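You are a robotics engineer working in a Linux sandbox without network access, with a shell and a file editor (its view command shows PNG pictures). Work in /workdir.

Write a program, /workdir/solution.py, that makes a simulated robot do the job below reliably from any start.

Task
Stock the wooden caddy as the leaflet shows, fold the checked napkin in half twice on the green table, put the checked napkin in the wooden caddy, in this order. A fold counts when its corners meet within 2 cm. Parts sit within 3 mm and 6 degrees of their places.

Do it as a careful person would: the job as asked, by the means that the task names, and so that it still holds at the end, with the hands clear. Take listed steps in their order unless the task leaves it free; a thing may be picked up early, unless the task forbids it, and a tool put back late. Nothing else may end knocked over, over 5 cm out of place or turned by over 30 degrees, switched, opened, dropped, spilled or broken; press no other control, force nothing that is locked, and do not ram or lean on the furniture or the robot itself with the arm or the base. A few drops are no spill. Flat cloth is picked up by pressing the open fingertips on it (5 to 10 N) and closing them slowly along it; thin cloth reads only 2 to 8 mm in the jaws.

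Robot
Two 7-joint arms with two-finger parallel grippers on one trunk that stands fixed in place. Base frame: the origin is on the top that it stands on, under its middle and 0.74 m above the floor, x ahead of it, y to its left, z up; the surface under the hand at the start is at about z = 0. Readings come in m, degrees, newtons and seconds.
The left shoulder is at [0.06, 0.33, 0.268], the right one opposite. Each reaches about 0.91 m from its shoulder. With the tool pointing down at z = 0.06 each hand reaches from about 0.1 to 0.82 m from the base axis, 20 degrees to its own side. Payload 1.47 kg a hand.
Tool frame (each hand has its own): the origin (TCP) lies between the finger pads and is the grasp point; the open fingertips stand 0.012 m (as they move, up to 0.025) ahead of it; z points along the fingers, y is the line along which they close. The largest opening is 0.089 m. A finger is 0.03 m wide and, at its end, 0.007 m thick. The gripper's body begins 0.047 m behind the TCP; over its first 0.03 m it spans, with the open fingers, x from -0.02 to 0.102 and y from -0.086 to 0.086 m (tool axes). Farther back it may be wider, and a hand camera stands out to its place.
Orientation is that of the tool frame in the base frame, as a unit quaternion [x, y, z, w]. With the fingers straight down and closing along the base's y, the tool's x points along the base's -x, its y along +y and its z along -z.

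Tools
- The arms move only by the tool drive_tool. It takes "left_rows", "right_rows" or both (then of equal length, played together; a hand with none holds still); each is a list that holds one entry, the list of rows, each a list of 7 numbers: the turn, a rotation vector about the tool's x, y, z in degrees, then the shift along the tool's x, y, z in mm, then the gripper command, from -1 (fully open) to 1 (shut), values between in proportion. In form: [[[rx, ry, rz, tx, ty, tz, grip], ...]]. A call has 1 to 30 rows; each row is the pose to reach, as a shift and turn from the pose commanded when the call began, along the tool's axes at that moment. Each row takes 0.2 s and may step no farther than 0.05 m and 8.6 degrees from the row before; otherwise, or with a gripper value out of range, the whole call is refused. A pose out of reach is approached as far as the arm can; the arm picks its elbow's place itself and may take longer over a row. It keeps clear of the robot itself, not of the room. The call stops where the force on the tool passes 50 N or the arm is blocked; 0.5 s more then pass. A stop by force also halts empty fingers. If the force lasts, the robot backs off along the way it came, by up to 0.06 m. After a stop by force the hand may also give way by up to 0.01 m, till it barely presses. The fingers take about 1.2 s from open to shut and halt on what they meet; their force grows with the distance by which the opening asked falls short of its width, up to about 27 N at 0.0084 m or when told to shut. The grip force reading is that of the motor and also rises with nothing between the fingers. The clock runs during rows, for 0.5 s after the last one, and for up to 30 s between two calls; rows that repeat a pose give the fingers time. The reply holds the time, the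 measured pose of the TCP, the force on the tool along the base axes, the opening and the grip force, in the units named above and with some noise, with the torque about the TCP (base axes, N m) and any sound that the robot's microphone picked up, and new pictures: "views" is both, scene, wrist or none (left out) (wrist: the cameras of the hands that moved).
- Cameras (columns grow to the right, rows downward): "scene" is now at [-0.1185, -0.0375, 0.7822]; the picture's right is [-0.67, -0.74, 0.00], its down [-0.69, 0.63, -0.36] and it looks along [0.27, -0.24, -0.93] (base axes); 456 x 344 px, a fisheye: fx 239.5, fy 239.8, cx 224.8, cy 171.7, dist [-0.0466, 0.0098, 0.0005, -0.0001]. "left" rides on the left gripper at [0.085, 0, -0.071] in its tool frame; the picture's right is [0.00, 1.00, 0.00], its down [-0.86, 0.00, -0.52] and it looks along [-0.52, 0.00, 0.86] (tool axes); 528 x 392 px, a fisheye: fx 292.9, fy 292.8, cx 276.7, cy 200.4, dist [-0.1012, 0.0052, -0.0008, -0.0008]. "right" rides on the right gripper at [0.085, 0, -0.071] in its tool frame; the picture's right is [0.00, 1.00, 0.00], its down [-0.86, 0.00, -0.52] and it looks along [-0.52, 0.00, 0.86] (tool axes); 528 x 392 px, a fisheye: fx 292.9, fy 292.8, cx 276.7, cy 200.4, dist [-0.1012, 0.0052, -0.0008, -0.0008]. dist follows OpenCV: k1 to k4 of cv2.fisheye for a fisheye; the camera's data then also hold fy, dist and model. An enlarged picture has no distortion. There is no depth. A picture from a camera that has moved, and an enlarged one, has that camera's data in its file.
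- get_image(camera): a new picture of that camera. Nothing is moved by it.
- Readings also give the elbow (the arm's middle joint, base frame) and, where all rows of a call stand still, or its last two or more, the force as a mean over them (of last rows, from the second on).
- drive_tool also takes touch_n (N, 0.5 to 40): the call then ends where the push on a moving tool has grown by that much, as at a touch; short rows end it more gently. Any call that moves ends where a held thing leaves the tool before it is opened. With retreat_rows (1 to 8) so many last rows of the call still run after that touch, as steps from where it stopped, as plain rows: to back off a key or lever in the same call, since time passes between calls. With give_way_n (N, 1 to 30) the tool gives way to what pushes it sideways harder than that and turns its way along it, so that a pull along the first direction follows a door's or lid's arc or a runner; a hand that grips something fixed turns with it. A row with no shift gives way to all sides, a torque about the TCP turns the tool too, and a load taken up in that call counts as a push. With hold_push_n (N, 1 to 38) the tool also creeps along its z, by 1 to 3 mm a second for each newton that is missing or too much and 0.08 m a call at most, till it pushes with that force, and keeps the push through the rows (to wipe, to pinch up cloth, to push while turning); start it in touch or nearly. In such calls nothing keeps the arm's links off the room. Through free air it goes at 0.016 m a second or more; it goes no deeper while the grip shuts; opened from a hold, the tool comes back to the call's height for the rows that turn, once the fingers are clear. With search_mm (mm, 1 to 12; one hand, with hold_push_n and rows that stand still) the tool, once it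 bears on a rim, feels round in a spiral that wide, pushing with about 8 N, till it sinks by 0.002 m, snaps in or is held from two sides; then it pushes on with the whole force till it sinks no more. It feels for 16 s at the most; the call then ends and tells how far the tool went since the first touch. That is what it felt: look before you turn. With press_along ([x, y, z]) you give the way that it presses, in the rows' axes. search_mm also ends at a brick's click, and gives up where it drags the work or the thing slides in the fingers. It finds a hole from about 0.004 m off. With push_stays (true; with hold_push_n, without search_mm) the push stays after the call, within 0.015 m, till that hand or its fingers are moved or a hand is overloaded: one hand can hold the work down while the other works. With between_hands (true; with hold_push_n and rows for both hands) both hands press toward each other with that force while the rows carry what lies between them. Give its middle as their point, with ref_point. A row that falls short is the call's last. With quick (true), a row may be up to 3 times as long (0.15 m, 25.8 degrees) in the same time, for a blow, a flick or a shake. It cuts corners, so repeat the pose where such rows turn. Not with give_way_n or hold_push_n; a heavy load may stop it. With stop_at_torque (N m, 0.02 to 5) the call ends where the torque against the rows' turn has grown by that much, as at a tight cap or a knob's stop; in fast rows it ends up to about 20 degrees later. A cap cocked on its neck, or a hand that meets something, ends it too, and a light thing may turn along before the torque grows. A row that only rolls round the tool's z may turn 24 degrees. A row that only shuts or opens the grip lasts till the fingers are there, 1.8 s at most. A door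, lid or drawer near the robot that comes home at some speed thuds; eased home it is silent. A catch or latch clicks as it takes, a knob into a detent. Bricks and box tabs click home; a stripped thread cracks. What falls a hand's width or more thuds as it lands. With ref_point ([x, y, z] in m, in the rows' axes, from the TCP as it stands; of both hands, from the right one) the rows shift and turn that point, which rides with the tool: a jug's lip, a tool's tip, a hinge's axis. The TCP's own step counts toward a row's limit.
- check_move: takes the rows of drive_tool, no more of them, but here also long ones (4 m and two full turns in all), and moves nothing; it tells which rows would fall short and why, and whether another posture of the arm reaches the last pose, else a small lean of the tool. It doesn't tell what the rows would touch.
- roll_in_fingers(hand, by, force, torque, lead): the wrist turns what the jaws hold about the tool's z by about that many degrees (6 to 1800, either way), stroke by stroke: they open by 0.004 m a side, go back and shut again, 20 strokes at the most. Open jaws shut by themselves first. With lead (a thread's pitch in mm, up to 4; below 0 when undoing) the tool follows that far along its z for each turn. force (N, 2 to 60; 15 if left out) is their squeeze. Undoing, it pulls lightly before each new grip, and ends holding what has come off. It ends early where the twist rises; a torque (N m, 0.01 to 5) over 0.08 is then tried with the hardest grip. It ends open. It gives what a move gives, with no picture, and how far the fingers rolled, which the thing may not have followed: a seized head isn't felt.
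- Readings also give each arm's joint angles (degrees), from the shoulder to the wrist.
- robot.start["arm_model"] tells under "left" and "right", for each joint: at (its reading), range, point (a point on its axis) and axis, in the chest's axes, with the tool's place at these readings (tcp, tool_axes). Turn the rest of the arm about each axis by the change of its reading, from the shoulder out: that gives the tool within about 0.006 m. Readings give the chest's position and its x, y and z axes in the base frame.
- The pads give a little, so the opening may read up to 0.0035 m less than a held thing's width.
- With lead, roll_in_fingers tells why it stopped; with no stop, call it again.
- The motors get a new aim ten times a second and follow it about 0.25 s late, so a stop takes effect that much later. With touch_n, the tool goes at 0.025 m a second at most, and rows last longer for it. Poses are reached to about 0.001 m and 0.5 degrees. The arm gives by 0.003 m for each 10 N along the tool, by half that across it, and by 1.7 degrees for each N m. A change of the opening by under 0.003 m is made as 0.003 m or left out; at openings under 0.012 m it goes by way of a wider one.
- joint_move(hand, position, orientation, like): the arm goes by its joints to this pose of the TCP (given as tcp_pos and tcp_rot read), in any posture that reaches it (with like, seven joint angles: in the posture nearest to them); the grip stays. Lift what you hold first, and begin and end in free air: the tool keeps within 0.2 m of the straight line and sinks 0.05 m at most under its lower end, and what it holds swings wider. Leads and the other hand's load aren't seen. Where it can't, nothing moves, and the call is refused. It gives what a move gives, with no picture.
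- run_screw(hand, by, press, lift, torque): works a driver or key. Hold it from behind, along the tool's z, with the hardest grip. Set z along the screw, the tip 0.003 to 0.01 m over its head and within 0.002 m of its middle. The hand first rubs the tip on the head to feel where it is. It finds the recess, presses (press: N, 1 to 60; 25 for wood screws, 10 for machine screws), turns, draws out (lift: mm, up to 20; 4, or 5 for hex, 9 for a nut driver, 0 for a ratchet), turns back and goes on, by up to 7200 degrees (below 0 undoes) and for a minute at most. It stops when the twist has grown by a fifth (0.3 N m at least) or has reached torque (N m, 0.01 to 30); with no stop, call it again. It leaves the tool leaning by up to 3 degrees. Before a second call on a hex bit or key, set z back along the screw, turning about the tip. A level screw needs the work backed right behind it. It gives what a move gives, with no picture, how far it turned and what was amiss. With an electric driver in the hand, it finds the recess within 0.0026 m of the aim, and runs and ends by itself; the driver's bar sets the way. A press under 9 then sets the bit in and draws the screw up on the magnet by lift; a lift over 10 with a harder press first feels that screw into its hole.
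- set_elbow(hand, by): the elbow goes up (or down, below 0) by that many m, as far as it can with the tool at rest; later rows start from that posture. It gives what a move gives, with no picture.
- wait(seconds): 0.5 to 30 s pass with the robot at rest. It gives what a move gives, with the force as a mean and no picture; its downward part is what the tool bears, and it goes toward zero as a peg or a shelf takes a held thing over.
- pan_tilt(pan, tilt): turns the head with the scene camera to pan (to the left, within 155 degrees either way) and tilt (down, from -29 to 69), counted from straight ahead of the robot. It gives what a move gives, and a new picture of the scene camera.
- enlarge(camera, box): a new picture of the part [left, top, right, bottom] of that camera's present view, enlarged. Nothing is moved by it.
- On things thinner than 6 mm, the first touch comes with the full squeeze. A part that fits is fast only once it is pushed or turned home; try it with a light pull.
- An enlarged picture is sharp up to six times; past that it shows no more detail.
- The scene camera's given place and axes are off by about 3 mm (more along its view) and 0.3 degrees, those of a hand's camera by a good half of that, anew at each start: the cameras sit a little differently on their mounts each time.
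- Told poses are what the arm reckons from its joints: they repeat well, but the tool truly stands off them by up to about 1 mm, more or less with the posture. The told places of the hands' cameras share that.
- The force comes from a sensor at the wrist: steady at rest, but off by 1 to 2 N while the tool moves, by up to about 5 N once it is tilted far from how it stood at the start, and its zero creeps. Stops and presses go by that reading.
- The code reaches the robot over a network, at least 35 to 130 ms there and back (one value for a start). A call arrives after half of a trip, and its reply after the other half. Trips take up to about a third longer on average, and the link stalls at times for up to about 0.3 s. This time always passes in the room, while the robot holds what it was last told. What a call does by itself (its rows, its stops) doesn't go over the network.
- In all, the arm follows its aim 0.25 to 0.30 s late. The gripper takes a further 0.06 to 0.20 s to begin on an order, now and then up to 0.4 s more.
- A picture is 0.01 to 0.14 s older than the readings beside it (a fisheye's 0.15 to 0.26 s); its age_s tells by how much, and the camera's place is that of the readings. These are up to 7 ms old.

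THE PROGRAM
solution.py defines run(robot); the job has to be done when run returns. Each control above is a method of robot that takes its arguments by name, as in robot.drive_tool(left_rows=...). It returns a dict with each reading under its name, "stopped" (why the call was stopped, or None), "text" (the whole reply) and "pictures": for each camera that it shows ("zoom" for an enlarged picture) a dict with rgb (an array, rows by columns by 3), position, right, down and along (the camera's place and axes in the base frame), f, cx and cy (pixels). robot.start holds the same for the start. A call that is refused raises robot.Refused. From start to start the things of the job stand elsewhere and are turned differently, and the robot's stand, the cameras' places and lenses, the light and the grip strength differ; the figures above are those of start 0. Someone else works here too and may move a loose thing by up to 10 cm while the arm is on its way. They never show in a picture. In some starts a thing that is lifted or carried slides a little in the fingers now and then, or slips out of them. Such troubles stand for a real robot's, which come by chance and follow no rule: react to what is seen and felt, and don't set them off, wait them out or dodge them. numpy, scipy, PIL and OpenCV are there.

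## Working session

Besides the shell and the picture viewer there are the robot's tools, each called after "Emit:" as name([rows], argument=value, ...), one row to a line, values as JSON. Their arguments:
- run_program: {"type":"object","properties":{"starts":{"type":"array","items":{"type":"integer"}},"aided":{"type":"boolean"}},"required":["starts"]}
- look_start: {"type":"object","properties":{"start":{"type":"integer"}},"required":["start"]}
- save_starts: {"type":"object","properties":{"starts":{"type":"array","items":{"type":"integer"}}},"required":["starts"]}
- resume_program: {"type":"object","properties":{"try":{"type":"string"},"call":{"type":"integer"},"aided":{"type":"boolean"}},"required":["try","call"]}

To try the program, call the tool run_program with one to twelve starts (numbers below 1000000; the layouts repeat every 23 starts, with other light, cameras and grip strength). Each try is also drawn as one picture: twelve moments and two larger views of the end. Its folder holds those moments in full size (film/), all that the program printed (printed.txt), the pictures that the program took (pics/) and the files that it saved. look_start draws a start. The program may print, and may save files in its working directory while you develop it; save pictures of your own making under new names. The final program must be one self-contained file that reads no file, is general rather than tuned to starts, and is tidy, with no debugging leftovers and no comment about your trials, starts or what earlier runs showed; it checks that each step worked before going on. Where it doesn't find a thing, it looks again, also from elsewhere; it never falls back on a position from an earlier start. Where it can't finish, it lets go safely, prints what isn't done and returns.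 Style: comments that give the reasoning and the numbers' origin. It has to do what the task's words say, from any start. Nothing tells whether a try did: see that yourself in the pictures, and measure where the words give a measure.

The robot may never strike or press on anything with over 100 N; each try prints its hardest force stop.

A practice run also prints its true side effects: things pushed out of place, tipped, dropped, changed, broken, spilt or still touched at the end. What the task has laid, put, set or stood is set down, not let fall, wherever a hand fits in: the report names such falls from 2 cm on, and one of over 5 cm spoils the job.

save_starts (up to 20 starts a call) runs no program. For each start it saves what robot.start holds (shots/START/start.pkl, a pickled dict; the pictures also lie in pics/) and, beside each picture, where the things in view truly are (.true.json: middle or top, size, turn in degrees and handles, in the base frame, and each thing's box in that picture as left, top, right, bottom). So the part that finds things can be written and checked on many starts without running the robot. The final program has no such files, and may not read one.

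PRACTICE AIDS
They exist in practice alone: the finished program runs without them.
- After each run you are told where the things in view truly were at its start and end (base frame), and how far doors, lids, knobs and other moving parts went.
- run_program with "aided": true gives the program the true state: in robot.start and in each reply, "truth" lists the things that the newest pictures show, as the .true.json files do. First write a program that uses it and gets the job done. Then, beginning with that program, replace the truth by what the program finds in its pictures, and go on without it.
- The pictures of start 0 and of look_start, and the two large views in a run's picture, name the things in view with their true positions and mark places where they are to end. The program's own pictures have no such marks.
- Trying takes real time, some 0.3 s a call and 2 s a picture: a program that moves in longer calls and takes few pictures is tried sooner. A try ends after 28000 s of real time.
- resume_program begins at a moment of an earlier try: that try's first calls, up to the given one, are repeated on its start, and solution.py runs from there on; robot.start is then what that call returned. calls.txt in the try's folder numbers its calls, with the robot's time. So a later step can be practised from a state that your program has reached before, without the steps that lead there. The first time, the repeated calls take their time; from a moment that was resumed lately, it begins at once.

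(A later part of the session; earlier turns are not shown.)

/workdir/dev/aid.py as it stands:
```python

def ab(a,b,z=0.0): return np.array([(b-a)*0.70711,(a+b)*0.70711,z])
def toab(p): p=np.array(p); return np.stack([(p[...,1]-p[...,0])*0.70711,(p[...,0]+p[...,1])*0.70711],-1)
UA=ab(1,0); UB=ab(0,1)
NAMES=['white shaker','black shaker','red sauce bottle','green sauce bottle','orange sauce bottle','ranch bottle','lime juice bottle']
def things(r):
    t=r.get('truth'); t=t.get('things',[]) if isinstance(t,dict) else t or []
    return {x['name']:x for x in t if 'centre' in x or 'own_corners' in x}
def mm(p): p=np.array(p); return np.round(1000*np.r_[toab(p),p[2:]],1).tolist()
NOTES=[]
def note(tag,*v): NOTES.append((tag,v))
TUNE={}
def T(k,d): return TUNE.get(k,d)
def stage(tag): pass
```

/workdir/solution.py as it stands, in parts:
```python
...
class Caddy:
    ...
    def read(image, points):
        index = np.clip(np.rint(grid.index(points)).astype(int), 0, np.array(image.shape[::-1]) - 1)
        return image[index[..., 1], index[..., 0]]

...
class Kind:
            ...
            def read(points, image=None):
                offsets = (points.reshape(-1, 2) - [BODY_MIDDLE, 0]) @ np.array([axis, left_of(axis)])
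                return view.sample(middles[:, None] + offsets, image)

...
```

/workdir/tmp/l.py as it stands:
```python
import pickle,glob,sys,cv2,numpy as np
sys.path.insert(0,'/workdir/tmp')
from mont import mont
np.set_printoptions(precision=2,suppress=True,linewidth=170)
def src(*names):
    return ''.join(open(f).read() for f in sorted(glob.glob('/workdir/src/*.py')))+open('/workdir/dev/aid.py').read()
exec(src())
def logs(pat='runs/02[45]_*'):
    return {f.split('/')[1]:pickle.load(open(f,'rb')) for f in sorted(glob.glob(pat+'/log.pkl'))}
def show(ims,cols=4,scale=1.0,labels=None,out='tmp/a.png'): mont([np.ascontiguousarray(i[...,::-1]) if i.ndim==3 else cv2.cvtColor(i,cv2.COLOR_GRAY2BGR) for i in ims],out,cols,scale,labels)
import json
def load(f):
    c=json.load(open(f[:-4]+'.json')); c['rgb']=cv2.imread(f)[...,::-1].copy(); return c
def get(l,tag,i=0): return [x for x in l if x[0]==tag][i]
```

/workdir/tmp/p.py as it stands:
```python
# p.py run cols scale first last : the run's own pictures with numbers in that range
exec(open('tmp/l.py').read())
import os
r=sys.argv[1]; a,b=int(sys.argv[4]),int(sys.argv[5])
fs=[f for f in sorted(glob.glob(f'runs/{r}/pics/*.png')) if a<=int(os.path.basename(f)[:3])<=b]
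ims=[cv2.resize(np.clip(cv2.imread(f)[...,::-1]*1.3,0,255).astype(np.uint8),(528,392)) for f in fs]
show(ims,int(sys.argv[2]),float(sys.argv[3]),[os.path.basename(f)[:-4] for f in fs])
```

Emit:
run_program(starts=[198,199,200,201,202,203,204,205,206,207,208,209])

```text
start 198: the program ran to its end; ended at 423 s after 267 calls; force stops 0; side effects: none; picture: runs/140_start198/film.png
truly, at the start (base frame, m): white shaker middle [0.717, -0.297, 0.048], turned 135.0 degrees; black shaker middle [0.674, -0.419, 0.048], turned 135.0 degrees; red sauce bottle middle [0.552, -0.462, 0.055], turned 135.0 degrees; green sauce bottle middle [0.729, -0.364, 0.055], turned 135.0 degrees; orange sauce bottle middle [0.607, -0.407, 0.055], turned 135.0 degrees; ranch bottle middle [0.662, -0.352, 0.055], turned 135.0 degrees; lime juice bottle middle [0.619, -0.474, 0.055], turned 135.0 degrees; checked napkin middle [0.194, 0.027, 0.014], its own corners [[0.247, 0.031, 0.001], [0.231, -0.055, 0.004], [0.12, -0.092, 0.001], [0.168, 0.155, 0.001]], 35% lying open; green table top [0.214, -0.26, 0.0], turned 135.0 degrees; wooden caddy top [0.508, -0.227, 0.006], turned 135.0 degrees; table caddy leaflet middle [0.286, -0.662, 0.133], turned 147.0 degrees; wooden caddy middle [0.486, -0.249, 0.015], turned 135.0 degrees
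truly, at the end (base frame, m): white shaker middle [0.479, -0.425, 0.048], turned 135.0 degrees; black shaker middle [0.45, -0.397, 0.048], turned 135.0 degrees; red sauce bottle middle [0.423, -0.368, 0.055], turned 134.0 degrees; green sauce bottle middle [0.395, -0.34, 0.055], turned 135.0 degrees; orange sauce bottle middle [0.367, -0.312, 0.055], turned 136.0 degrees; ranch bottle middle [0.338, -0.284, 0.055], turned 135.0 degrees; lime juice bottle middle [0.31, -0.255, 0.055], turned 135.0 degrees; checked napkin middle [0.499, -0.224, 0.011], its own corners [[0.388, -0.223, 0.008], [0.391, -0.216, 0.007], [0.386, -0.225, 0.007], [0.39, -0.224, 0.01]], 24% lying open; green table top [0.214, -0.26, 0.0], turned 135.0 degrees; wooden caddy top [0.508, -0.227, 0.006], turned 135.0 degrees; wooden caddy middle [0.486, -0.249, 0.015], turned 135.0 degrees; bottle board middle [0.654, -0.399, 0.004], turned 135.0 degrees; soup bowl middle [0.368, 0.679, 0.194], turned -135.0 degrees
Done: the caddy is stocked, and the napkin lies in it, folded twice.

start 199: the program ran to its end; ended at 416 s after 262 calls; force stops 0; side effects: none; picture: runs/140_start199/film.png
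truly, at the start (base frame, m): white shaker middle [0.717, -0.297, 0.048], turned 135.0 degrees; black shaker middle [0.674, -0.419, 0.048], turned 135.0 degrees; red sauce bottle middle [0.552, -0.462, 0.055], turned 135.0 degrees; green sauce bottle middle [0.729, -0.364, 0.055], turned 135.0 degrees; orange sauce bottle middle [0.607, -0.407, 0.055], turned 135.0 degrees; ranch bottle middle [0.662, -0.352, 0.055], turned 135.0 degrees; lime juice bottle middle [0.619, -0.474, 0.055], turned 135.0 degrees; checked napkin middle [0.194, 0.027, 0.014], its own corners [[0.247, 0.031, 0.001], [0.231, -0.056, 0.004], [0.12, -0.092, 0.001], [0.168, 0.155, 0.001]], 35% lying open; green table top [0.214, -0.26, 0.0], turned 135.0 degrees; wooden caddy top [0.508, -0.227, 0.006], turned 135.0 degrees; table caddy leaflet middle [0.321, -0.571, 0.133], turned 128.0 degrees; wooden caddy middle [0.486, -0.249, 0.015], turned 135.0 degrees; bottle board middle [0.654, -0.4, 0.004], turned 135.0 degrees
truly, at the end (base frame, m): white shaker middle [0.479, -0.425, 0.048], turned 136.0 degrees; black shaker middle [0.45, -0.398, 0.048], turned 135.0 degrees; red sauce bottle middle [0.422, -0.369, 0.055], turned 136.0 degrees; green sauce bottle middle [0.395, -0.341, 0.055], turned 134.0 degrees; orange sauce bottle middle [0.366, -0.312, 0.055], turned 136.0 degrees; ranch bottle middle [0.339, -0.285, 0.055], turned 135.0 degrees; lime juice bottle middle [0.31, -0.256, 0.055], turned 135.0 degrees; checked napkin middle [0.5, -0.229, 0.012], its own corners [[0.396, -0.221, 0.009], [0.391, -0.22, 0.008], [0.384, -0.221, 0.007], [0.395, -0.219, 0.009]], 24% lying open; green table top [0.214, -0.26, 0.0], turned 135.0 degrees; wooden caddy top [0.508, -0.227, 0.006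], turned 135.0 degrees; wooden caddy middle [0.486, -0.249, 0.015], turned 135.0 degrees; bottle board middle [0.654, -0.4, 0.004], turned 135.0 degrees; table caddy leaflet middle [0.321, -0.571, 0.133], turned 128.0 degrees; soup bowl middle [0.368, 0.679, 0.194], turned -135.0 degrees
Done: the caddy is stocked, and the napkin lies in it, folded twice.

start 200: the program ran to its end; ended at 430 s after 261 calls; force stops 0; side effects: none; picture: runs/140_start200/film.png
truly, at the start (base frame, m): white shaker middle [0.717, -0.297, 0.048], turned 135.0 degrees; black shaker middle [0.674, -0.419, 0.048], turned 135.0 degrees; red sauce bottle middle [0.552, -0.462, 0.055], turned 135.0 degrees; green sauce bottle middle [0.729, -0.364, 0.055], turned 135.0 degrees; orange sauce bottle middle [0.607, -0.407, 0.055], turned 135.0 degrees; ranch bottle middle [0.662, -0.352, 0.055], turned 135.0 degrees; lime juice bottle middle [0.619, -0.474, 0.055], turned 135.0 degrees; checked napkin middle [0.194, 0.027, 0.014], its own corners [[0.247, 0.031, 0.001], [0.231, -0.055, 0.004], [0.12, -0.092, 0.001], [0.168, 0.155, 0.001]], 35% lying open; green table top [0.214, -0.26, 0.0], turned 135.0 degrees; wooden caddy top [0.508, -0.227, 0.006], turned 135.0 degrees; table caddy leaflet middle [0.292, -0.649, 0.133], turned 134.0 degrees; wooden caddy middle [0.486, -0.249, 0.015], turned 135.0 degrees
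truly, at the end (base frame, m): white shaker middle [0.479, -0.426, 0.048], turned 136.0 degrees; black shaker middle [0.451, -0.397, 0.048], turned 135.0 degrees; red sauce bottle middle [0.423, -0.368, 0.055], turned 135.0 degrees; green sauce bottle middle [0.395, -0.34, 0.055], turned 135.0 degrees; orange sauce bottle middle [0.367, -0.312, 0.055], turned 135.0 degrees; ranch bottle middle [0.338, -0.284, 0.055], turned 135.0 degrees; lime juice bottle middle [0.31, -0.255, 0.055], turned 135.0 degrees; checked napkin middle [0.496, -0.228, 0.01], its own corners [[0.386, -0.219, 0.008], [0.387, -0.215, 0.007], [0.382, -0.22, 0.007], [0.386, -0.221, 0.009]], 24% lying open; green table top [0.214, -0.26, 0.0], turned 135.0 degrees; wooden caddy top [0.508, -0.227, 0.006], turned 135.0 degrees; wooden caddy middle [0.486, -0.249, 0.015], turned 135.0 degrees; bottle board middle [0.654, -0.399, 0.004], turned 135.0 degrees; soup bowl middle [0.368, 0.679, 0.194], turned -135.0 degrees
Done: the caddy is stocked, and the napkin lies in it, folded twice.

start 201: the program ran to its end; ended at 399 s after 260 calls; force stops 0; side effects: none; picture: runs/140_start201/film.png
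truly, at the start (base frame, m): white shaker middle [0.717, -0.297, 0.048], turned 135.0 degrees; black shaker middle [0.674, -0.419, 0.048], turned 135.0 degrees; red sauce bottle middle [0.552, -0.462, 0.055], turned 135.0 degrees; green sauce bottle middle [0.729, -0.364, 0.055], turned 135.0 degrees; orange sauce bottle middle [0.607, -0.407, 0.055], turned 135.0 degrees; ranch bottle middle [0.662, -0.352, 0.055], turned 135.0 degrees; lime juice bottle middle [0.619, -0.474, 0.055], turned 135.0 degrees; checked napkin middle [0.194, 0.027, 0.014], its own corners [[0.247, 0.031, 0.001], [0.231, -0.055, 0.004], [0.12, -0.092, 0.001], [0.168, 0.155, 0.001]], 35% lying open; green table top [0.214, -0.26, 0.0], turned 135.0 degrees; wooden caddy top [0.508, -0.227, 0.006], turned 135.0 degrees; table caddy leaflet middle [0.272, -0.558, 0.133], turned 147.0 degrees; wooden caddy middle [0.486, -0.249, 0.015], turned 135.0 degrees; bottle board middle [0.654, -0.399, 0.004], turned 135.0 degrees
truly, at the end (base frame, m): white shaker middle [0.479, -0.425, 0.048], turned 134.0 degrees; black shaker middle [0.45, -0.397, 0.048], turned 135.0 degrees; red sauce bottle middle [0.422, -0.369, 0.055], turned 134.0 degrees; green sauce bottle middle [0.395, -0.341, 0.055], turned 135.0 degrees; orange sauce bottle middle [0.366, -0.312, 0.055], turned 135.0 degrees; ranch bottle middle [0.337, -0.284, 0.055], turned 135.0 degrees; lime juice bottle middle [0.31, -0.255, 0.055], turned 135.0 degrees; checked napkin middle [0.502, -0.222, 0.011], its own corners [[0.395, -0.205, 0.008], [0.393, -0.208, 0.008], [0.387, -0.216, 0.007], [0.399, -0.206, 0.01]], 25% lying open; green table top [0.214, -0.26, 0.0], turned 135.0 degrees; wooden caddy top [0.508, -0.227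, 0.006], turned 135.0 degrees; wooden caddy middle [0.486, -0.249, 0.015], turned 135.0 degrees; bottle board middle [0.654, -0.399, 0.004], turned 135.0 degrees; table caddy leaflet middle [0.272, -0.558, 0.133], turned 147.0 degrees; soup bowl middle [0.368, 0.679, 0.194], turned -135.0 degrees
Done: the caddy is stocked, and the napkin lies in it, folded twice.

start 202: the program ran to its end; ended at 124 s after 74 calls; force stops 0; side effects: none; picture: runs/140_start202/film.png
truly, at the start (base frame, m): white shaker middle [0.717, -0.297, 0.048], turned 135.0 degrees; black shaker middle [0.674, -0.419, 0.048], turned 135.0 degrees; red sauce bottle middle [0.552, -0.462, 0.055], turned 135.0 degrees; green sauce bottle middle [0.729, -0.364, 0.055], turned 135.0 degrees; orange sauce bottle middle [0.607, -0.407, 0.055], turned 135.0 degrees; ranch bottle middle [0.662, -0.352, 0.055], turned 135.0 degrees; lime juice bottle middle [0.619, -0.474, 0.055], turned 135.0 degrees; checked napkin middle [0.194, 0.027, 0.014], its own corners [[0.247, 0.031, 0.001], [0.231, -0.056, 0.004], [0.12, -0.092, 0.001], [0.168, 0.155, 0.001]], 35% lying open; green table top [0.214, -0.26, 0.0], turned 135.0 degrees; wooden caddy top [0.508, -0.227, 0.006], turned 135.0 degrees; table caddy leaflet middle [0.284, -0.571, 0.133], turned 121.0 degrees; wooden caddy middle [0.486, -0.249, 0.015], turned 135.0 degrees; bottle board middle [0.654, -0.4, 0.004], turned 135.0 degrees
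truly, at the end (base frame, m): white shaker middle [0.475, -0.427, 0.048], turned 138.0 degrees; black shaker middle [0.778, -0.541, 0.015], turned -46.0 degrees; red sauce bottle middle [0.552, -0.462, 0.055], turned 135.0 degrees; green sauce bottle middle [0.729, -0.364, 0.055], turned 135.0 degrees; orange sauce bottle middle [0.607, -0.407, 0.055], turned 135.0 degrees; ranch bottle middle [0.662, -0.352, 0.055], turned 135.0 degrees; lime juice bottle middle [0.567, -0.508, 0.023], turned 123.0 degrees; checked napkin middle [0.194, 0.027, 0.014], its own corners [[0.247, 0.031, 0.001], [0.231, -0.056, 0.004], [0.12, -0.092, 0.001], [0.168, 0.155, 0.001]], 35% lying open; green table top [0.214, -0.26, 0.0], turned 135.0 degrees; wooden caddy top [0.506, -0.229, 0.006], turned 134.0 degrees; bottle board middle [0.654, -0.4, 0.004], turned 135.0 degrees; wooden caddy middle [0.484, -0.25, 0.015], turned 134.0 degrees; table caddy leaflet middle [0.284, -0.571, 0.133], turned 121.0 degrees; soup bowl middle [0.368, 0.679, 0.194], turned -135.0 degrees
I have to stop: I can't find the pepper standing anywhere. Not done: stocking the pepper, stocking the hot sauce, stocking the mild sauce, stocking the smoky sauce, stocking the ranch, stocking the lime juice, folding the napkin, putting the napkin in the caddy.

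start 203: the program ran to its end; ended at 423 s after 272 calls; force stops 0; side effects: none; picture: runs/140_start203/film.png
truly, at the start (base frame, m): white shaker middle [0.717, -0.297, 0.048], turned 135.0 degrees; black shaker middle [0.674, -0.419, 0.048], turned 135.0 degrees; red sauce bottle middle [0.552, -0.462, 0.055], turned 135.0 degrees; green sauce bottle middle [0.729, -0.364, 0.055], turned 135.0 degrees; orange sauce bottle middle [0.607, -0.407, 0.055], turned 135.0 degrees; ranch bottle middle [0.662, -0.352, 0.055], turned 135.0 degrees; lime juice bottle middle [0.619, -0.474, 0.055], turned 135.0 degrees; checked napkin middle [0.194, 0.027, 0.014], its own corners [[0.247, 0.031, 0.001], [0.231, -0.055, 0.004], [0.12, -0.092, 0.001], [0.168, 0.155, 0.001]], 35% lying open; green table top [0.214, -0.26, 0.0], turned 135.0 degrees; wooden caddy top [0.508, -0.227, 0.006], turned 135.0 degrees; table caddy leaflet middle [0.3, -0.642, 0.133], turned 149.0 degrees; wooden caddy middle [0.486, -0.249, 0.015], turned 135.0 degrees; bottle board middle [0.654, -0.399, 0.004], turned 135.0 degrees
truly, at the end (base frame, m): white shaker middle [0.479, -0.426, 0.048], turned 133.0 degrees; black shaker middle [0.451, -0.398, 0.048], turned 135.0 degrees; red sauce bottle middle [0.423, -0.368, 0.055], turned 135.0 degrees; green sauce bottle middle [0.394, -0.34, 0.055], turned 142.0 degrees; orange sauce bottle middle [0.366, -0.312, 0.055], turned 135.0 degrees; ranch bottle middle [0.338, -0.284, 0.055], turned 135.0 degrees; lime juice bottle middle [0.31, -0.256, 0.055], turned 132.0 degrees; checked napkin middle [0.5, -0.232, 0.013], its own corners [[0.393, -0.229, 0.008], [0.394, -0.223, 0.008], [0.387, -0.224,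 0.007], [0.393, -0.228, 0.009]], 22% lying open; green table top [0.214, -0.26, 0.0], turned 135.0 degrees; wooden caddy top [0.508, -0.227, 0.006], turned 135.0 degrees; wooden caddy middle [0.486, -0.249, 0.015], turned 135.0 degrees; bottle board middle [0.654, -0.399, 0.004], turned 135.0 degrees; soup bowl middle [0.368, 0.679, 0.194], turned -135.0 degrees
Done: the caddy is stocked, and the napkin lies in it, folded twice.

start 204: the program ran to its end; ended at 400 s after 258 calls; force stops 0; side effects: none; picture: runs/140_start204/film.png
truly, at the start (base frame, m): white shaker middle [0.717, -0.297, 0.048], turned 135.0 degrees; black shaker middle [0.674, -0.419, 0.048], turned 135.0 degrees; red sauce bottle middle [0.552, -0.462, 0.055], turned 135.0 degrees; green sauce bottle middle [0.729, -0.364, 0.055], turned 135.0 degrees; orange sauce bottle middle [0.607, -0.407, 0.055], turned 135.0 degrees; ranch bottle middle [0.662, -0.352, 0.055], turned 135.0 degrees; lime juice bottle middle [0.619, -0.474, 0.055], turned 135.0 degrees; checked napkin middle [0.194, 0.027, 0.014], its own corners [[0.247, 0.031, 0.001], [0.231, -0.055, 0.004], [0.12, -0.092, 0.001], [0.168, 0.155, 0.001]], 35% lying open; green table top [0.214, -0.26, 0.0], turned 135.0 degrees; wooden caddy top [0.508, -0.227, 0.006], turned 135.0 degrees; table caddy leaflet middle [0.298, -0.626, 0.133], turned 128.0 degrees; wooden caddy middle [0.486, -0.249, 0.015], turned 135.0 degrees
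truly, at the end (base frame, m): white shaker middle [0.479, -0.426, 0.048], turned 135.0 degrees; black shaker middle [0.451, -0.397, 0.048], turned 135.0 degrees; red sauce bottle middle [0.423, -0.368, 0.055], turned 135.0 degrees; green sauce bottle middle [0.394, -0.34, 0.055], turned 135.0 degrees; orange sauce bottle middle [0.366, -0.312, 0.055], turned 135.0 degrees; ranch bottle middle [0.338, -0.284, 0.055], turned 135.0 degrees; lime juice bottle middle [0.31, -0.256, 0.055], turned 135.0 degrees; checked napkin middle [0.497, -0.225, 0.01], its own corners [[0.387, -0.221, 0.008], [0.389, -0.212, 0.007], [0.385, -0.218, 0.007], [0.387, -0.222, 0.008]], 25% lying open; green table top [0.214, -0.26, 0.0], turned 135.0 degrees; wooden caddy top [0.508, -0.227, 0.006], turned 135.0 degrees; wooden caddy middle [0.486, -0.249, 0.015], turned 135.0 degrees; bottle board middle [0.654, -0.399, 0.004], turned 135.0 degrees; soup bowl middle [0.368, 0.679, 0.194], turned -135.0 degrees
Done: the caddy is stocked, and the napkin lies in it, folded twice.

start 205: the program ran to its end; ended at 436 s after 267 calls; force stops 0; side effects: none; picture: runs/140_start205/film.png
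truly, at the start (base frame, m): white shaker middle [0.717, -0.297, 0.048], turned 135.0 degrees; black shaker middle [0.674, -0.419, 0.048], turned 135.0 degrees; red sauce bottle middle [0.552, -0.462, 0.055], turned 135.0 degrees; green sauce bottle middle [0.729, -0.364, 0.055], turned 135.0 degrees; orange sauce bottle middle [0.607, -0.407, 0.055], turned 135.0 degrees; ranch bottle middle [0.662, -0.352, 0.055], turned 135.0 degrees; lime juice bottle middle [0.619, -0.474, 0.055], turned 135.0 degrees; checked napkin middle [0.194, 0.027, 0.014], its own corners [[0.247, 0.031, 0.001], [0.231, -0.055, 0.004], [0.12, -0.092, 0.001], [0.168, 0.155, 0.001]], 35% lying open; green table top [0.214, -0.26, 0.0], turned 135.0 degrees; wooden caddy top [0.508, -0.227, 0.006], turned 135.0 degrees; table caddy leaflet middle [0.334, -0.637, 0.133], turned 153.0 degrees; wooden caddy middle [0.486, -0.249, 0.015], turned 135.0 degrees; bottle board middle [0.654, -0.399, 0.004], turned 135.0 degrees
truly, at the end (base frame, m): white shaker middle [0.479, -0.426, 0.048], turned 135.0 degrees; black shaker middle [0.45, -0.398, 0.048], turned 135.0 degrees; red sauce bottle middle [0.423, -0.369, 0.055], turned 135.0 degrees; green sauce bottle middle [0.394, -0.341, 0.055], turned 135.0 degrees; orange sauce bottle middle [0.366, -0.313, 0.055], turned 135.0 degrees; ranch bottle middle [0.338, -0.284, 0.055], turned 135.0 degrees; lime juice bottle middle [0.31, -0.256, 0.055], turned 135.0 degrees; checked napkin middle [0.496, -0.223, 0.01], its own corners [[0.385, -0.22, 0.008], [0.389, -0.213, 0.007], [0.384, -0.219, 0.007], [0.386, -0.22, 0.009]], 25% lying open; green table top [0.214, -0.26, 0.0], turned 135.0 degrees; wooden caddy top [0.508, -0.227,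 0.006], turned 135.0 degrees; wooden caddy middle [0.486, -0.249, 0.015], turned 135.0 degrees; bottle board middle [0.654, -0.399, 0.004], turned 135.0 degrees; soup bowl middle [0.368, 0.679, 0.194], turned -135.0 degrees
Done: the caddy is stocked, and the napkin lies in it, folded twice.

start 206: the program ran to its end; ended at 415 s after 261 calls; force stops 0; side effects: none; picture: runs/140_start206/film.png
truly, at the start (base frame, m): white shaker middle [0.717, -0.297, 0.048], turned 135.0 degrees; black shaker middle [0.674, -0.419, 0.048], turned 135.0 degrees; red sauce bottle middle [0.552, -0.462, 0.055], turned 135.0 degrees; green sauce bottle middle [0.729, -0.364, 0.055], turned 135.0 degrees; orange sauce bottle middle [0.607, -0.407, 0.055], turned 135.0 degrees; ranch bottle middle [0.662, -0.352, 0.055], turned 135.0 degrees; lime juice bottle middle [0.619, -0.474, 0.055], turned 135.0 degrees; checked napkin middle [0.194, 0.027, 0.014], its own corners [[0.247, 0.031, 0.001], [0.231, -0.055, 0.004], [0.12, -0.092, 0.001], [0.168, 0.155, 0.001]], 35% lying open; green table top [0.214, -0.26, 0.0], turned 135.0 degrees; wooden caddy top [0.508, -0.227, 0.006], turned 135.0 degrees; table caddy leaflet middle [0.241, -0.581, 0.133], turned 146.0 degrees; wooden caddy middle [0.486, -0.249, 0.015], turned 135.0 degrees; bottle board middle [0.654, -0.399, 0.004], turned 135.0 degrees
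truly, at the end (base frame, m): white shaker middle [0.479, -0.426, 0.048], turned 135.0 degrees; black shaker middle [0.45, -0.397, 0.048], turned 135.0 degrees; red sauce bottle middle [0.422, -0.37, 0.055], turned 135.0 degrees; green sauce bottle middle [0.395, -0.341, 0.055], turned 135.0 degrees; orange sauce bottle middle [0.367, -0.313, 0.055], turned 134.0 degrees; ranch bottle middle [0.338, -0.284, 0.055], turned 136.0 degrees; lime juice bottle middle [0.309, -0.256, 0.055], turned 135.0 degrees; checked napkin middle [0.498, -0.225, 0.01], its own corners [[0.389, -0.216, 0.008], [0.39, -0.212, 0.008], [0.385, -0.217, 0.007], [0.388, -0.216, 0.009]], 25% lying open; green table top [0.214, -0.26, 0.0], turned 135.0 degrees; wooden caddy top [0.508, -0.227, 0.006], turned 135.0 degrees; wooden caddy middle [0.486, -0.249, 0.015], turned 135.0 degrees; bottle board middle [0.654, -0.399, 0.004], turned 135.0 degrees; soup bowl middle [0.368, 0.679, 0.194], turned -135.0 degrees; table caddy leaflet middle [0.241, -0.581, 0.133], turned 146.0 degrees
Done: the caddy is stocked, and the napkin lies in it, folded twice.

start 207: the program ran to its end; ended at 441 s after 261 calls; force stops 0; side effects: none; picture: runs/140_start207/film.png
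truly, at the start (base frame, m): white shaker middle [0.717, -0.297, 0.048], turned 135.0 degrees; black shaker middle [0.674, -0.419, 0.048], turned 135.0 degrees; red sauce bottle middle [0.552, -0.462, 0.055], turned 135.0 degrees; green sauce bottle middle [0.729, -0.364, 0.055], turned 135.0 degrees; orange sauce bottle middle [0.607, -0.407, 0.055], turned 135.0 degrees; ranch bottle middle [0.662, -0.352, 0.055], turned 135.0 degrees; lime juice bottle middle [0.619, -0.474, 0.055], turned 135.0 degrees; checked napkin middle [0.194, 0.027, 0.014], its own corners [[0.247, 0.031, 0.001], [0.231, -0.055, 0.004], [0.12, -0.092, 0.001], [0.168, 0.155, 0.001]], 35% lying open; green table top [0.214, -0.26, 0.0], turned 135.0 degrees; wooden caddy top [0.508, -0.227, 0.006], turned 135.0 degrees; table caddy leaflet middle [0.249, -0.608, 0.133], turned 127.0 degrees; wooden caddy middle [0.486, -0.249, 0.015], turned 135.0 degrees; bottle board middle [0.654, -0.399, 0.004], turned 135.0 degrees
truly, at the end (base frame, m): white shaker middle [0.477, -0.425, 0.048], turned 134.0 degrees; black shaker middle [0.448, -0.398, 0.048], turned 136.0 degrees; red sauce bottle middle [0.419, -0.369, 0.055], turned 132.0 degrees; green sauce bottle middle [0.391, -0.341, 0.055], turned 135.0 degrees; orange sauce bottle middle [0.363, -0.314, 0.055], turned 136.0 degrees; ranch bottle middle [0.335, -0.285, 0.055], turned 135.0 degrees; lime juice bottle middle [0.305, -0.257, 0.055], turned 135.0 degrees; checked napkin middle [0.493, -0.224, 0.01], its own corners [[0.384, -0.217, 0.008], [0.385, -0.212, 0.008], [0.38, -0.217, 0.007], [0.382, -0.217, 0.009]], 25% lying open; green table top [0.214, -0.26, 0.0], turned 135.0 degrees; wooden caddy top [0.504, -0.227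, 0.006], turned 135.0 degrees; wooden caddy middle [0.482, -0.249, 0.015], turned 135.0 degrees; bottle board middle [0.654, -0.399, 0.004], turned 135.0 degrees; soup bowl middle [0.368, 0.679, 0.194], turned -135.0 degrees
Done: the caddy is stocked, and the napkin lies in it, folded twice.

start 208: the program ran to its end; ended at 419 s after 268 calls; force stops 0; side effects: none; picture: runs/140_start208/film.png
truly, at the start (base frame, m): white shaker middle [0.717, -0.297, 0.048], turned 135.0 degrees; black shaker middle [0.674, -0.419, 0.048], turned 135.0 degrees; red sauce bottle middle [0.552, -0.462, 0.055], turned 135.0 degrees; green sauce bottle middle [0.729, -0.364, 0.055], turned 135.0 degrees; orange sauce bottle middle [0.607, -0.407, 0.055], turned 135.0 degrees; ranch bottle middle [0.662, -0.352, 0.055], turned 135.0 degrees; lime juice bottle middle [0.619, -0.474, 0.055], turned 135.0 degrees; checked napkin middle [0.194, 0.027, 0.014], its own corners [[0.247, 0.031, 0.001], [0.231, -0.055, 0.004], [0.12, -0.092, 0.001], [0.168, 0.155, 0.001]], 35% lying open; green table top [0.214, -0.26, 0.0], turned 135.0 degrees; wooden caddy top [0.508, -0.227, 0.006], turned 135.0 degrees; table caddy leaflet middle [0.346, -0.633, 0.133], turned 123.0 degrees; wooden caddy middle [0.486, -0.249, 0.015], turned 135.0 degrees
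truly, at the end (base frame, m): white shaker middle [0.479, -0.425, 0.048], turned 135.0 degrees; black shaker middle [0.451, -0.397, 0.048], turned 135.0 degrees; red sauce bottle middle [0.423, -0.369, 0.055], turned 135.0 degrees; green sauce bottle middle [0.395, -0.341, 0.055], turned 135.0 degrees; orange sauce bottle middle [0.367, -0.312, 0.055], turned 134.0 degrees; ranch bottle middle [0.339, -0.284, 0.055], turned 135.0 degrees; lime juice bottle middle [0.31, -0.256, 0.055], turned 134.0 degrees; checked napkin middle [0.497, -0.226, 0.011], its own corners [[0.387, -0.223, 0.008], [0.388, -0.218, 0.008], [0.383, -0.225, 0.007], [0.388, -0.222, 0.009]], 24% lying open; green table top [0.214, -0.26, 0.0], turned 135.0 degrees; wooden caddy top [0.508, -0.227, 0.006], turned 135.0 degrees; wooden caddy middle [0.486, -0.249, 0.015], turned 135.0 degrees; bottle board middle [0.654, -0.399, 0.004], turned 135.0 degrees; table caddy leaflet middle [0.346, -0.633, 0.133], turned 123.0 degrees; soup bowl middle [0.368, 0.679, 0.194], turned -135.0 degrees
Done: the caddy is stocked, and the napkin lies in it, folded twice.

start 209: the program ran to its end; ended at 430 s after 271 calls; force stops 0; side effects: none; picture: runs/140_start209/film.png
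truly, at the start (base frame, m): white shaker middle [0.717, -0.297, 0.048], turned 135.0 degrees; black shaker middle [0.674, -0.419, 0.048], turned 135.0 degrees; red sauce bottle middle [0.552, -0.462, 0.055], turned 135.0 degrees; green sauce bottle middle [0.729, -0.364, 0.055], turned 135.0 degrees; orange sauce bottle middle [0.607, -0.407, 0.055], turned 135.0 degrees; ranch bottle middle [0.662, -0.352, 0.055], turned 135.0 degrees; lime juice bottle middle [0.619, -0.474, 0.055], turned 135.0 degrees; checked napkin middle [0.194, 0.027, 0.014], its own corners [[0.247, 0.031, 0.001], [0.231, -0.055, 0.004], [0.12, -0.092, 0.001], [0.168, 0.155, 0.001]], 35% lying open; green table top [0.214, -0.26, 0.0], turned 135.0 degrees; wooden caddy top [0.508, -0.227, 0.006], turned 135.0 degrees; table caddy leaflet middle [0.264, -0.628, 0.133], turned 122.0 degrees; wooden caddy middle [0.486, -0.249, 0.015], turned 135.0 degrees; bottle board middle [0.654, -0.399, 0.004], turned 135.0 degrees
truly, at the end (base frame, m): white shaker middle [0.48, -0.426, 0.048], turned 131.0 degrees; black shaker middle [0.452, -0.398, 0.048], turned 135.0 degrees; red sauce bottle middle [0.423, -0.368, 0.055], turned 135.0 degrees; green sauce bottle middle [0.395, -0.341, 0.055], turned 132.0 degrees; orange sauce bottle middle [0.367, -0.312, 0.055], turned 130.0 degrees; ranch bottle middle [0.339, -0.284, 0.055], turned 131.0 degrees; lime juice bottle middle [0.31, -0.257, 0.055], turned 136.0 degrees; checked napkin middle [0.496, -0.225, 0.01], its own corners [[0.385, -0.22, 0.008], [0.387, -0.215, 0.007], [0.384, -0.219, 0.007], [0.386, -0.22, 0.009]], 24% lying open; green table top [0.214, -0.26, 0.0], turned 135.0 degrees; wooden caddy top [0.508, -0.227,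 0.006], turned 135.0 degrees; wooden caddy middle [0.486, -0.249, 0.015], turned 135.0 degrees; bottle board middle [0.654, -0.399, 0.004], turned 135.0 degrees
Done: the caddy is stocked, and the napkin lies in it, folded twice.
```

```bash
cd /workdir && cat runs/140_start202/calls.txt | cut -c1-150 | sed -n 1,76p; ls runs/140_start202/pics | head -60
```

```text
1 1.2 s drive_tool
2 4.6 s joint_move
3 8.5 s joint_move
4 10.4 s pan_tilt
5 11.5 s wait
6 11.6 s get_image
7 13.9 s joint_move
8 15.3 s drive_tool
9 15.4 s get_image
10 19.7 s joint_move
11 21.1 s drive_tool
12 21.3 s get_image
13 22.4 s drive_tool
14 24.6 s drive_tool
15 24.7 s get_image
16 28.0 s drive_tool
17 28.1 s get_image
18 29.6 s drive_tool
19 29.6 s get_image
20 30.6 s drive_tool
21 34.3 s drive_tool
22 35.9 s drive_tool
23 37.6 s drive_tool
24 38.4 s drive_tool
25 40.8 s drive_tool
26 40.9 s get_image
27 42.1 s drive_tool
28 43.0 s drive_tool
29 46.1 s drive_tool
30 65.1 s drive_tool
31 67.0 s drive_tool
32 68.2 s drive_tool
33 69.6 s drive_tool
34 69.7 s get_image
35 72.0 s drive_tool
36 72.1 s get_image
37 73.5 s drive_tool
38 73.6 s get_image
39 74.6 s drive_tool
40 78.3 s drive_tool
41 79.7 s drive_tool
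42 81.3 s drive_tool
43 82.9 s drive_tool
44 83.7 s drive_tool
45 85.2 s drive_tool
46 85.3 s get_image
47 86.7 s drive_tool
48 86.8 s get_image
49 88.9 s drive_tool
50 91.3 s drive_tool
51 91.4 s get_image
52 93.9 s drive_tool
53 95.7 s drive_tool
54 95.8 s get_image
55 98.3 s drive_tool
56 100.1 s drive_tool
57 100.2 s get_image
58 102.4 s drive_tool
59 104.4 s drive_tool
60 104.5 s get_image
61 106.5 s drive_tool
62 108.1 s drive_tool
63 108.2 s get_image
64 110.2 s drive_tool
65 112.2 s drive_tool
66 112.3 s get_image
67 114.2 s drive_tool
68 116.0 s drive_tool
69 116.1 s get_image
70 118.0 s drive_tool
71 121.2 s drive_tool
72 121.3 s get_image
73 123.5 s drive_tool
74 124.4 s drive_tool
000_left.json
000_left.png
000_right.json
000_right.png
000_scene.json
000_scene.png
005_scene.json
005_scene.png
007_scene.json
007_scene.png
010_right.json
010_right.png
014_right.json
014_right.png
017_right.json
017_right.png
020_right.json
020_right.png
022_right.json
022_right.png
031_right.json
031_right.png
041_right.json
041_right.png
044_right.json
044_right.png
046_right.json
046_right.png
056_right.json
056_right.png
058_right.json
058_right.png
062_right.json
062_right.png
066_right.json
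066_right.png
069_right.json
069_right.png
073_right.json
073_right.png
077_right.json
077_right.png
080_right.json
080_right.png
084_right.json
084_right.png
088_right.json
088_right.png
```

View /workdir/runs/140_start202/film.png

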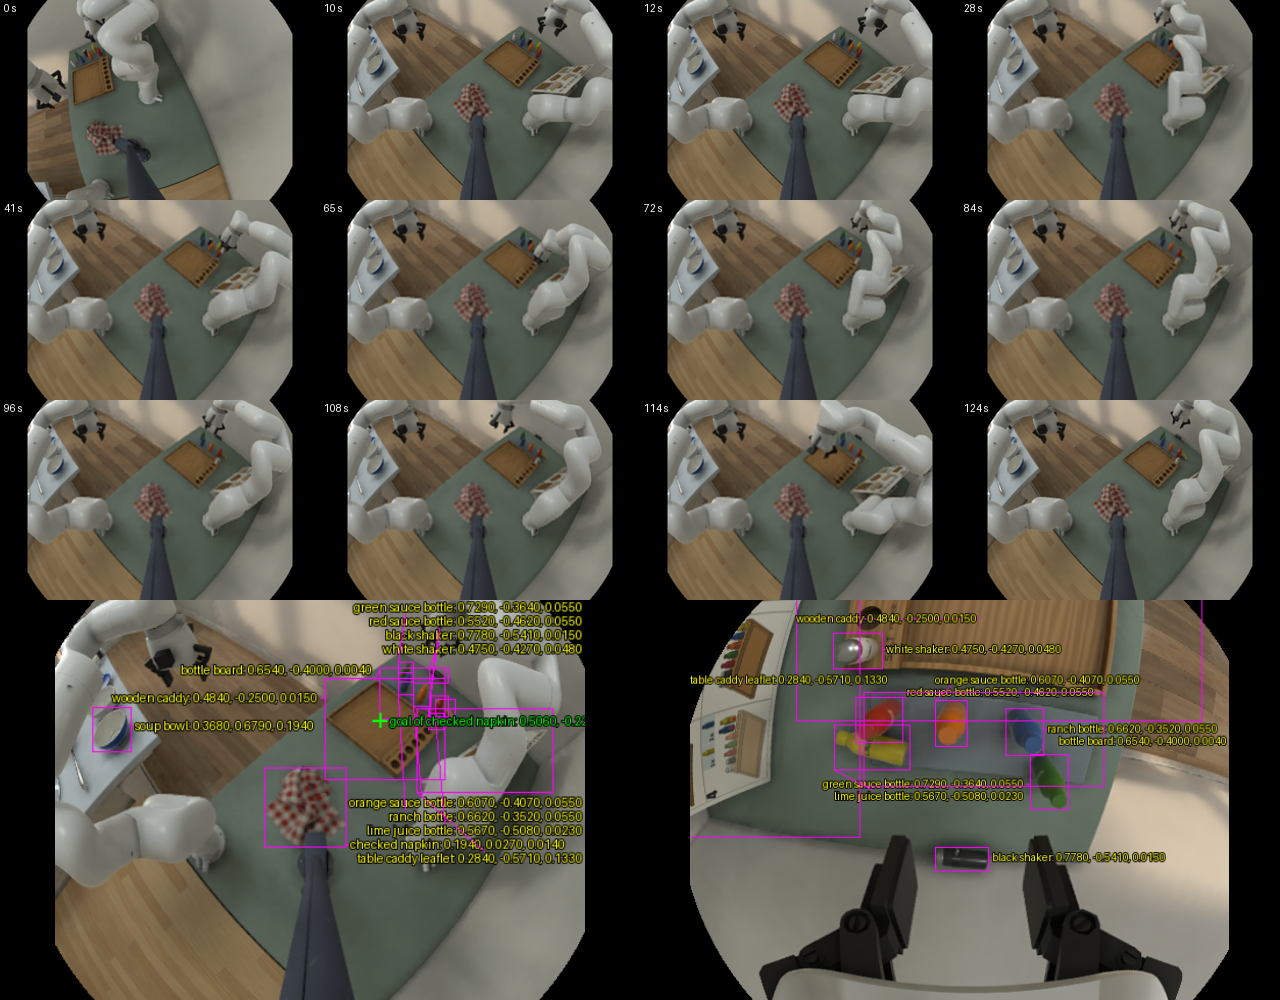

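```bash
cd /workdir && python3 - <<'EOF'
import pickle,glob,os,re,collections
seen=collections.OrderedDict()
starts=set()
for f in sorted(glob.glob('runs/*/text.pkl')):
    r=f.split('/')[1]
    T=pickle.load(open(f,'rb'))
    sol=open(f'runs/{r}/solution.py').read() if os.path.exists(f'runs/{r}/solution.py') else ''
    ncl=sum(1 for t in T if t[1].get('touch_n')==6)
    if ncl>=1: starts.add(r.split('start')[1])
    for i,t in enumerate(T):
        if re.search('left the|leaves|slip|lost',t[3]):
            L=[l for l in t[3].split('\n') if re.search('left the|leaves|slip|lost',l)]
            k=sum(1 for u in T[:i] if u[1].get('touch_n')==6)
            print(r,i+1,'pick#',k,{h:(list(map(round,p)),round(w*1000,1)) for h,(p,j,w) in t[4].items() if h=='right'},L[0][:150])
print(len(starts))
EOF
```

```text
040_start44 83 pick# 0 {'right': ([-350, 215, 95], 50.4)} stopped in row 8 (left hand): the held thing left the tool; the commanded pose is now the measured one
041_start44 122 pick# 0 {'right': ([-366, 222, 94], 49.7)} stopped in row 2 (right hand): the held thing left the tool; the commanded pose is now the measured one
041_start44 140 pick# 0 {'right': ([-362, 236, 47], 12.3)} stopped in row 9 (right hand): the held thing left the tool; the commanded pose is now the measured one
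041_start44 143 pick# 0 {'right': ([-363, 249, 81], 0.0)} stopped in row 4 (right hand): the held thing left the tool; the commanded pose is now the measured one
041_start44 148 pick# 0 {'right': ([-364, 214, 93], 50.4)} stopped in row 2 (right hand): the held thing left the tool; the commanded pose is now the measured one
047_start44 17 pick# 0 {'right': ([-176, 208, 18], 58.4)} stopped in row 2 (right hand): the held thing left the tool; the commanded pose is now the measured one
047_start44 36 pick# 0 {'right': ([-98, 179, 40], 6.6)} stopped in row 5 (right hand): the held thing left the tool; the commanded pose is now the measured one
047_start44 42 pick# 0 {'right': ([-96, 184, 12], 73.5)} stopped in row 2 (right hand): the held thing left the tool; the commanded pose is now the measured one
056_start49 19 pick# 0 {'right': ([-177, 196, 50], 77.5)} stopped in row 2 (right hand): the held thing left the tool; the commanded pose is now the measured one
056_start49 29 pick# 0 {'right': ([-176, 187, 49], 77.2)} stopped in row 2 (right hand): the held thing left the tool; the commanded pose is now the measured one
056_start49 39 pick# 0 {'right': ([-171, 186, 49], 77.2)} stopped in row 2 (right hand): the held thing left the tool; the commanded pose is now the measured one
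056_start49 89 pick# 0 {'right': ([-178, 191, 48], 87.5)} stopped in row 2 (right hand): the held thing left the tool; the commanded pose is now the measured one
056_start49 94 pick# 0 {'right': ([-183, 191, 29], 9.7)} stopped in row 2 (right hand): the held thing left the tool; the commanded pose is now the measured one
057_start53 116 pick# 0 {'right': ([-188, 189, 39], 3.2)} stopped in row 7 (left hand): the held thing left the tool; the commanded pose is now the measured one
134_start178 41 pick# 2 {'right': ([-774, 179, 195], 0.0)} stopped in row 4 (right hand): the held thing left the tool; the commanded pose is now the measured one
134_start178 124 pick# 7 {'right': ([-717, 219, 204], 0.0)} stopped in row 4 (right hand): the held thing left the tool; the commanded pose is now the measured one
136_start190 23 pick# 1 {'right': ([-719, 299, 197], 0.0)} stopped in row 4 (right hand): the held thing left the tool; the commanded pose is now the measured one
136_start192 41 pick# 2 {'right': ([-773, 178, 204], 0.0)} stopped in row 4 (right hand): the held thing left the tool; the commanded pose is now the measured one
136_start192 123 pick# 7 {'right': ([-717, 218, 204], 0.0)} stopped in row 4 (right hand): the held thing left the tool; the commanded pose is now the measured one
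138_start192 174 pick# 10 {'right': ([-774, 101, 205], 0.0)} stopped in row 4 (right hand): the held thing left the tool; the commanded pose is now the measured one
138_start192 192 pick# 10 {'right': ([-760, 146, 196], 0.0)} stopped in row 5 (right hand): the held thing left the tool; the commanded pose is now the measured one
44
```

```bash
cd /workdir && python3 tmp/p.py 140_start202 3 0.85 31 62; cat dev/e32.py; cat mkp.sh; ls dev
```

```text
def run(robot):
    try:
        w=Workplace(robot); rig=w.rig
        seed=int(abs(robot.start['pictures']['scene']['rgb'].astype(float).sum()))
        rng=np.random.default_rng(seed); K=set(rng.choice(7,PARAM['n'],replace=False).tolist())
        w.unfold_arms(); w.find_caddy(); s=Stocker(w); s.calibrate()
        lift=s.lift; cur=[None]; done=[0]
        def bad():
            ok=lift()
            if ok and cur[0] in K:
                K.remove(cur[0]); turn=rng.uniform(0,360); say('DROP',cur[0],len(TEXT))
                rig.go('right',at(rig.pos('right'),0.15),lean(rig.rot('right'),way(turn),PARAM['tilt'])); rig.stay('right',opening=0.05)
                rig.go('right',at(rig.pos('right'),0.205),down(s.facing)); return False
            return ok
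        s.lift=bad
        for n,k in enumerate(LEAFLET):
            cur[0]=n; s.stock(k,n); say('IN%d@%d'%(n,len(TEXT)))
    except Trouble as e: say('TROUBLE',e); s.put_down()
    except Exception: say(traceback.format_exc()[-600:])
    finish()
#!/bin/bash
cd /workdir; cat src/*.py dev/aid.py dev/log.py dev/$1.py > solution.py; echo "PARAM=$2" >> solution.py; python3 -c "import solution"
aid.py
e1.py
e10.py
e11.py
e12.py
e13.py
e14.py
e15.py
e16.py
e17.py
e18.py
e19.py
e2.py
e20.py
e21.py
e22.py
e23.py
e24.py
e25.py
e26.py
e27.py
e28.py
e29.py
e3.py
e30.py
e31.py
e32.py
e33.py
e4.py
e5.py
e6.py
e7.py
e8.py
e9.py
full.py
lib0.py
log.py
mid_70_hands.txt
mid_80_fold.txt
old70.txt
old70b.txt
old_70_fold.txt
res.py
x.py
```

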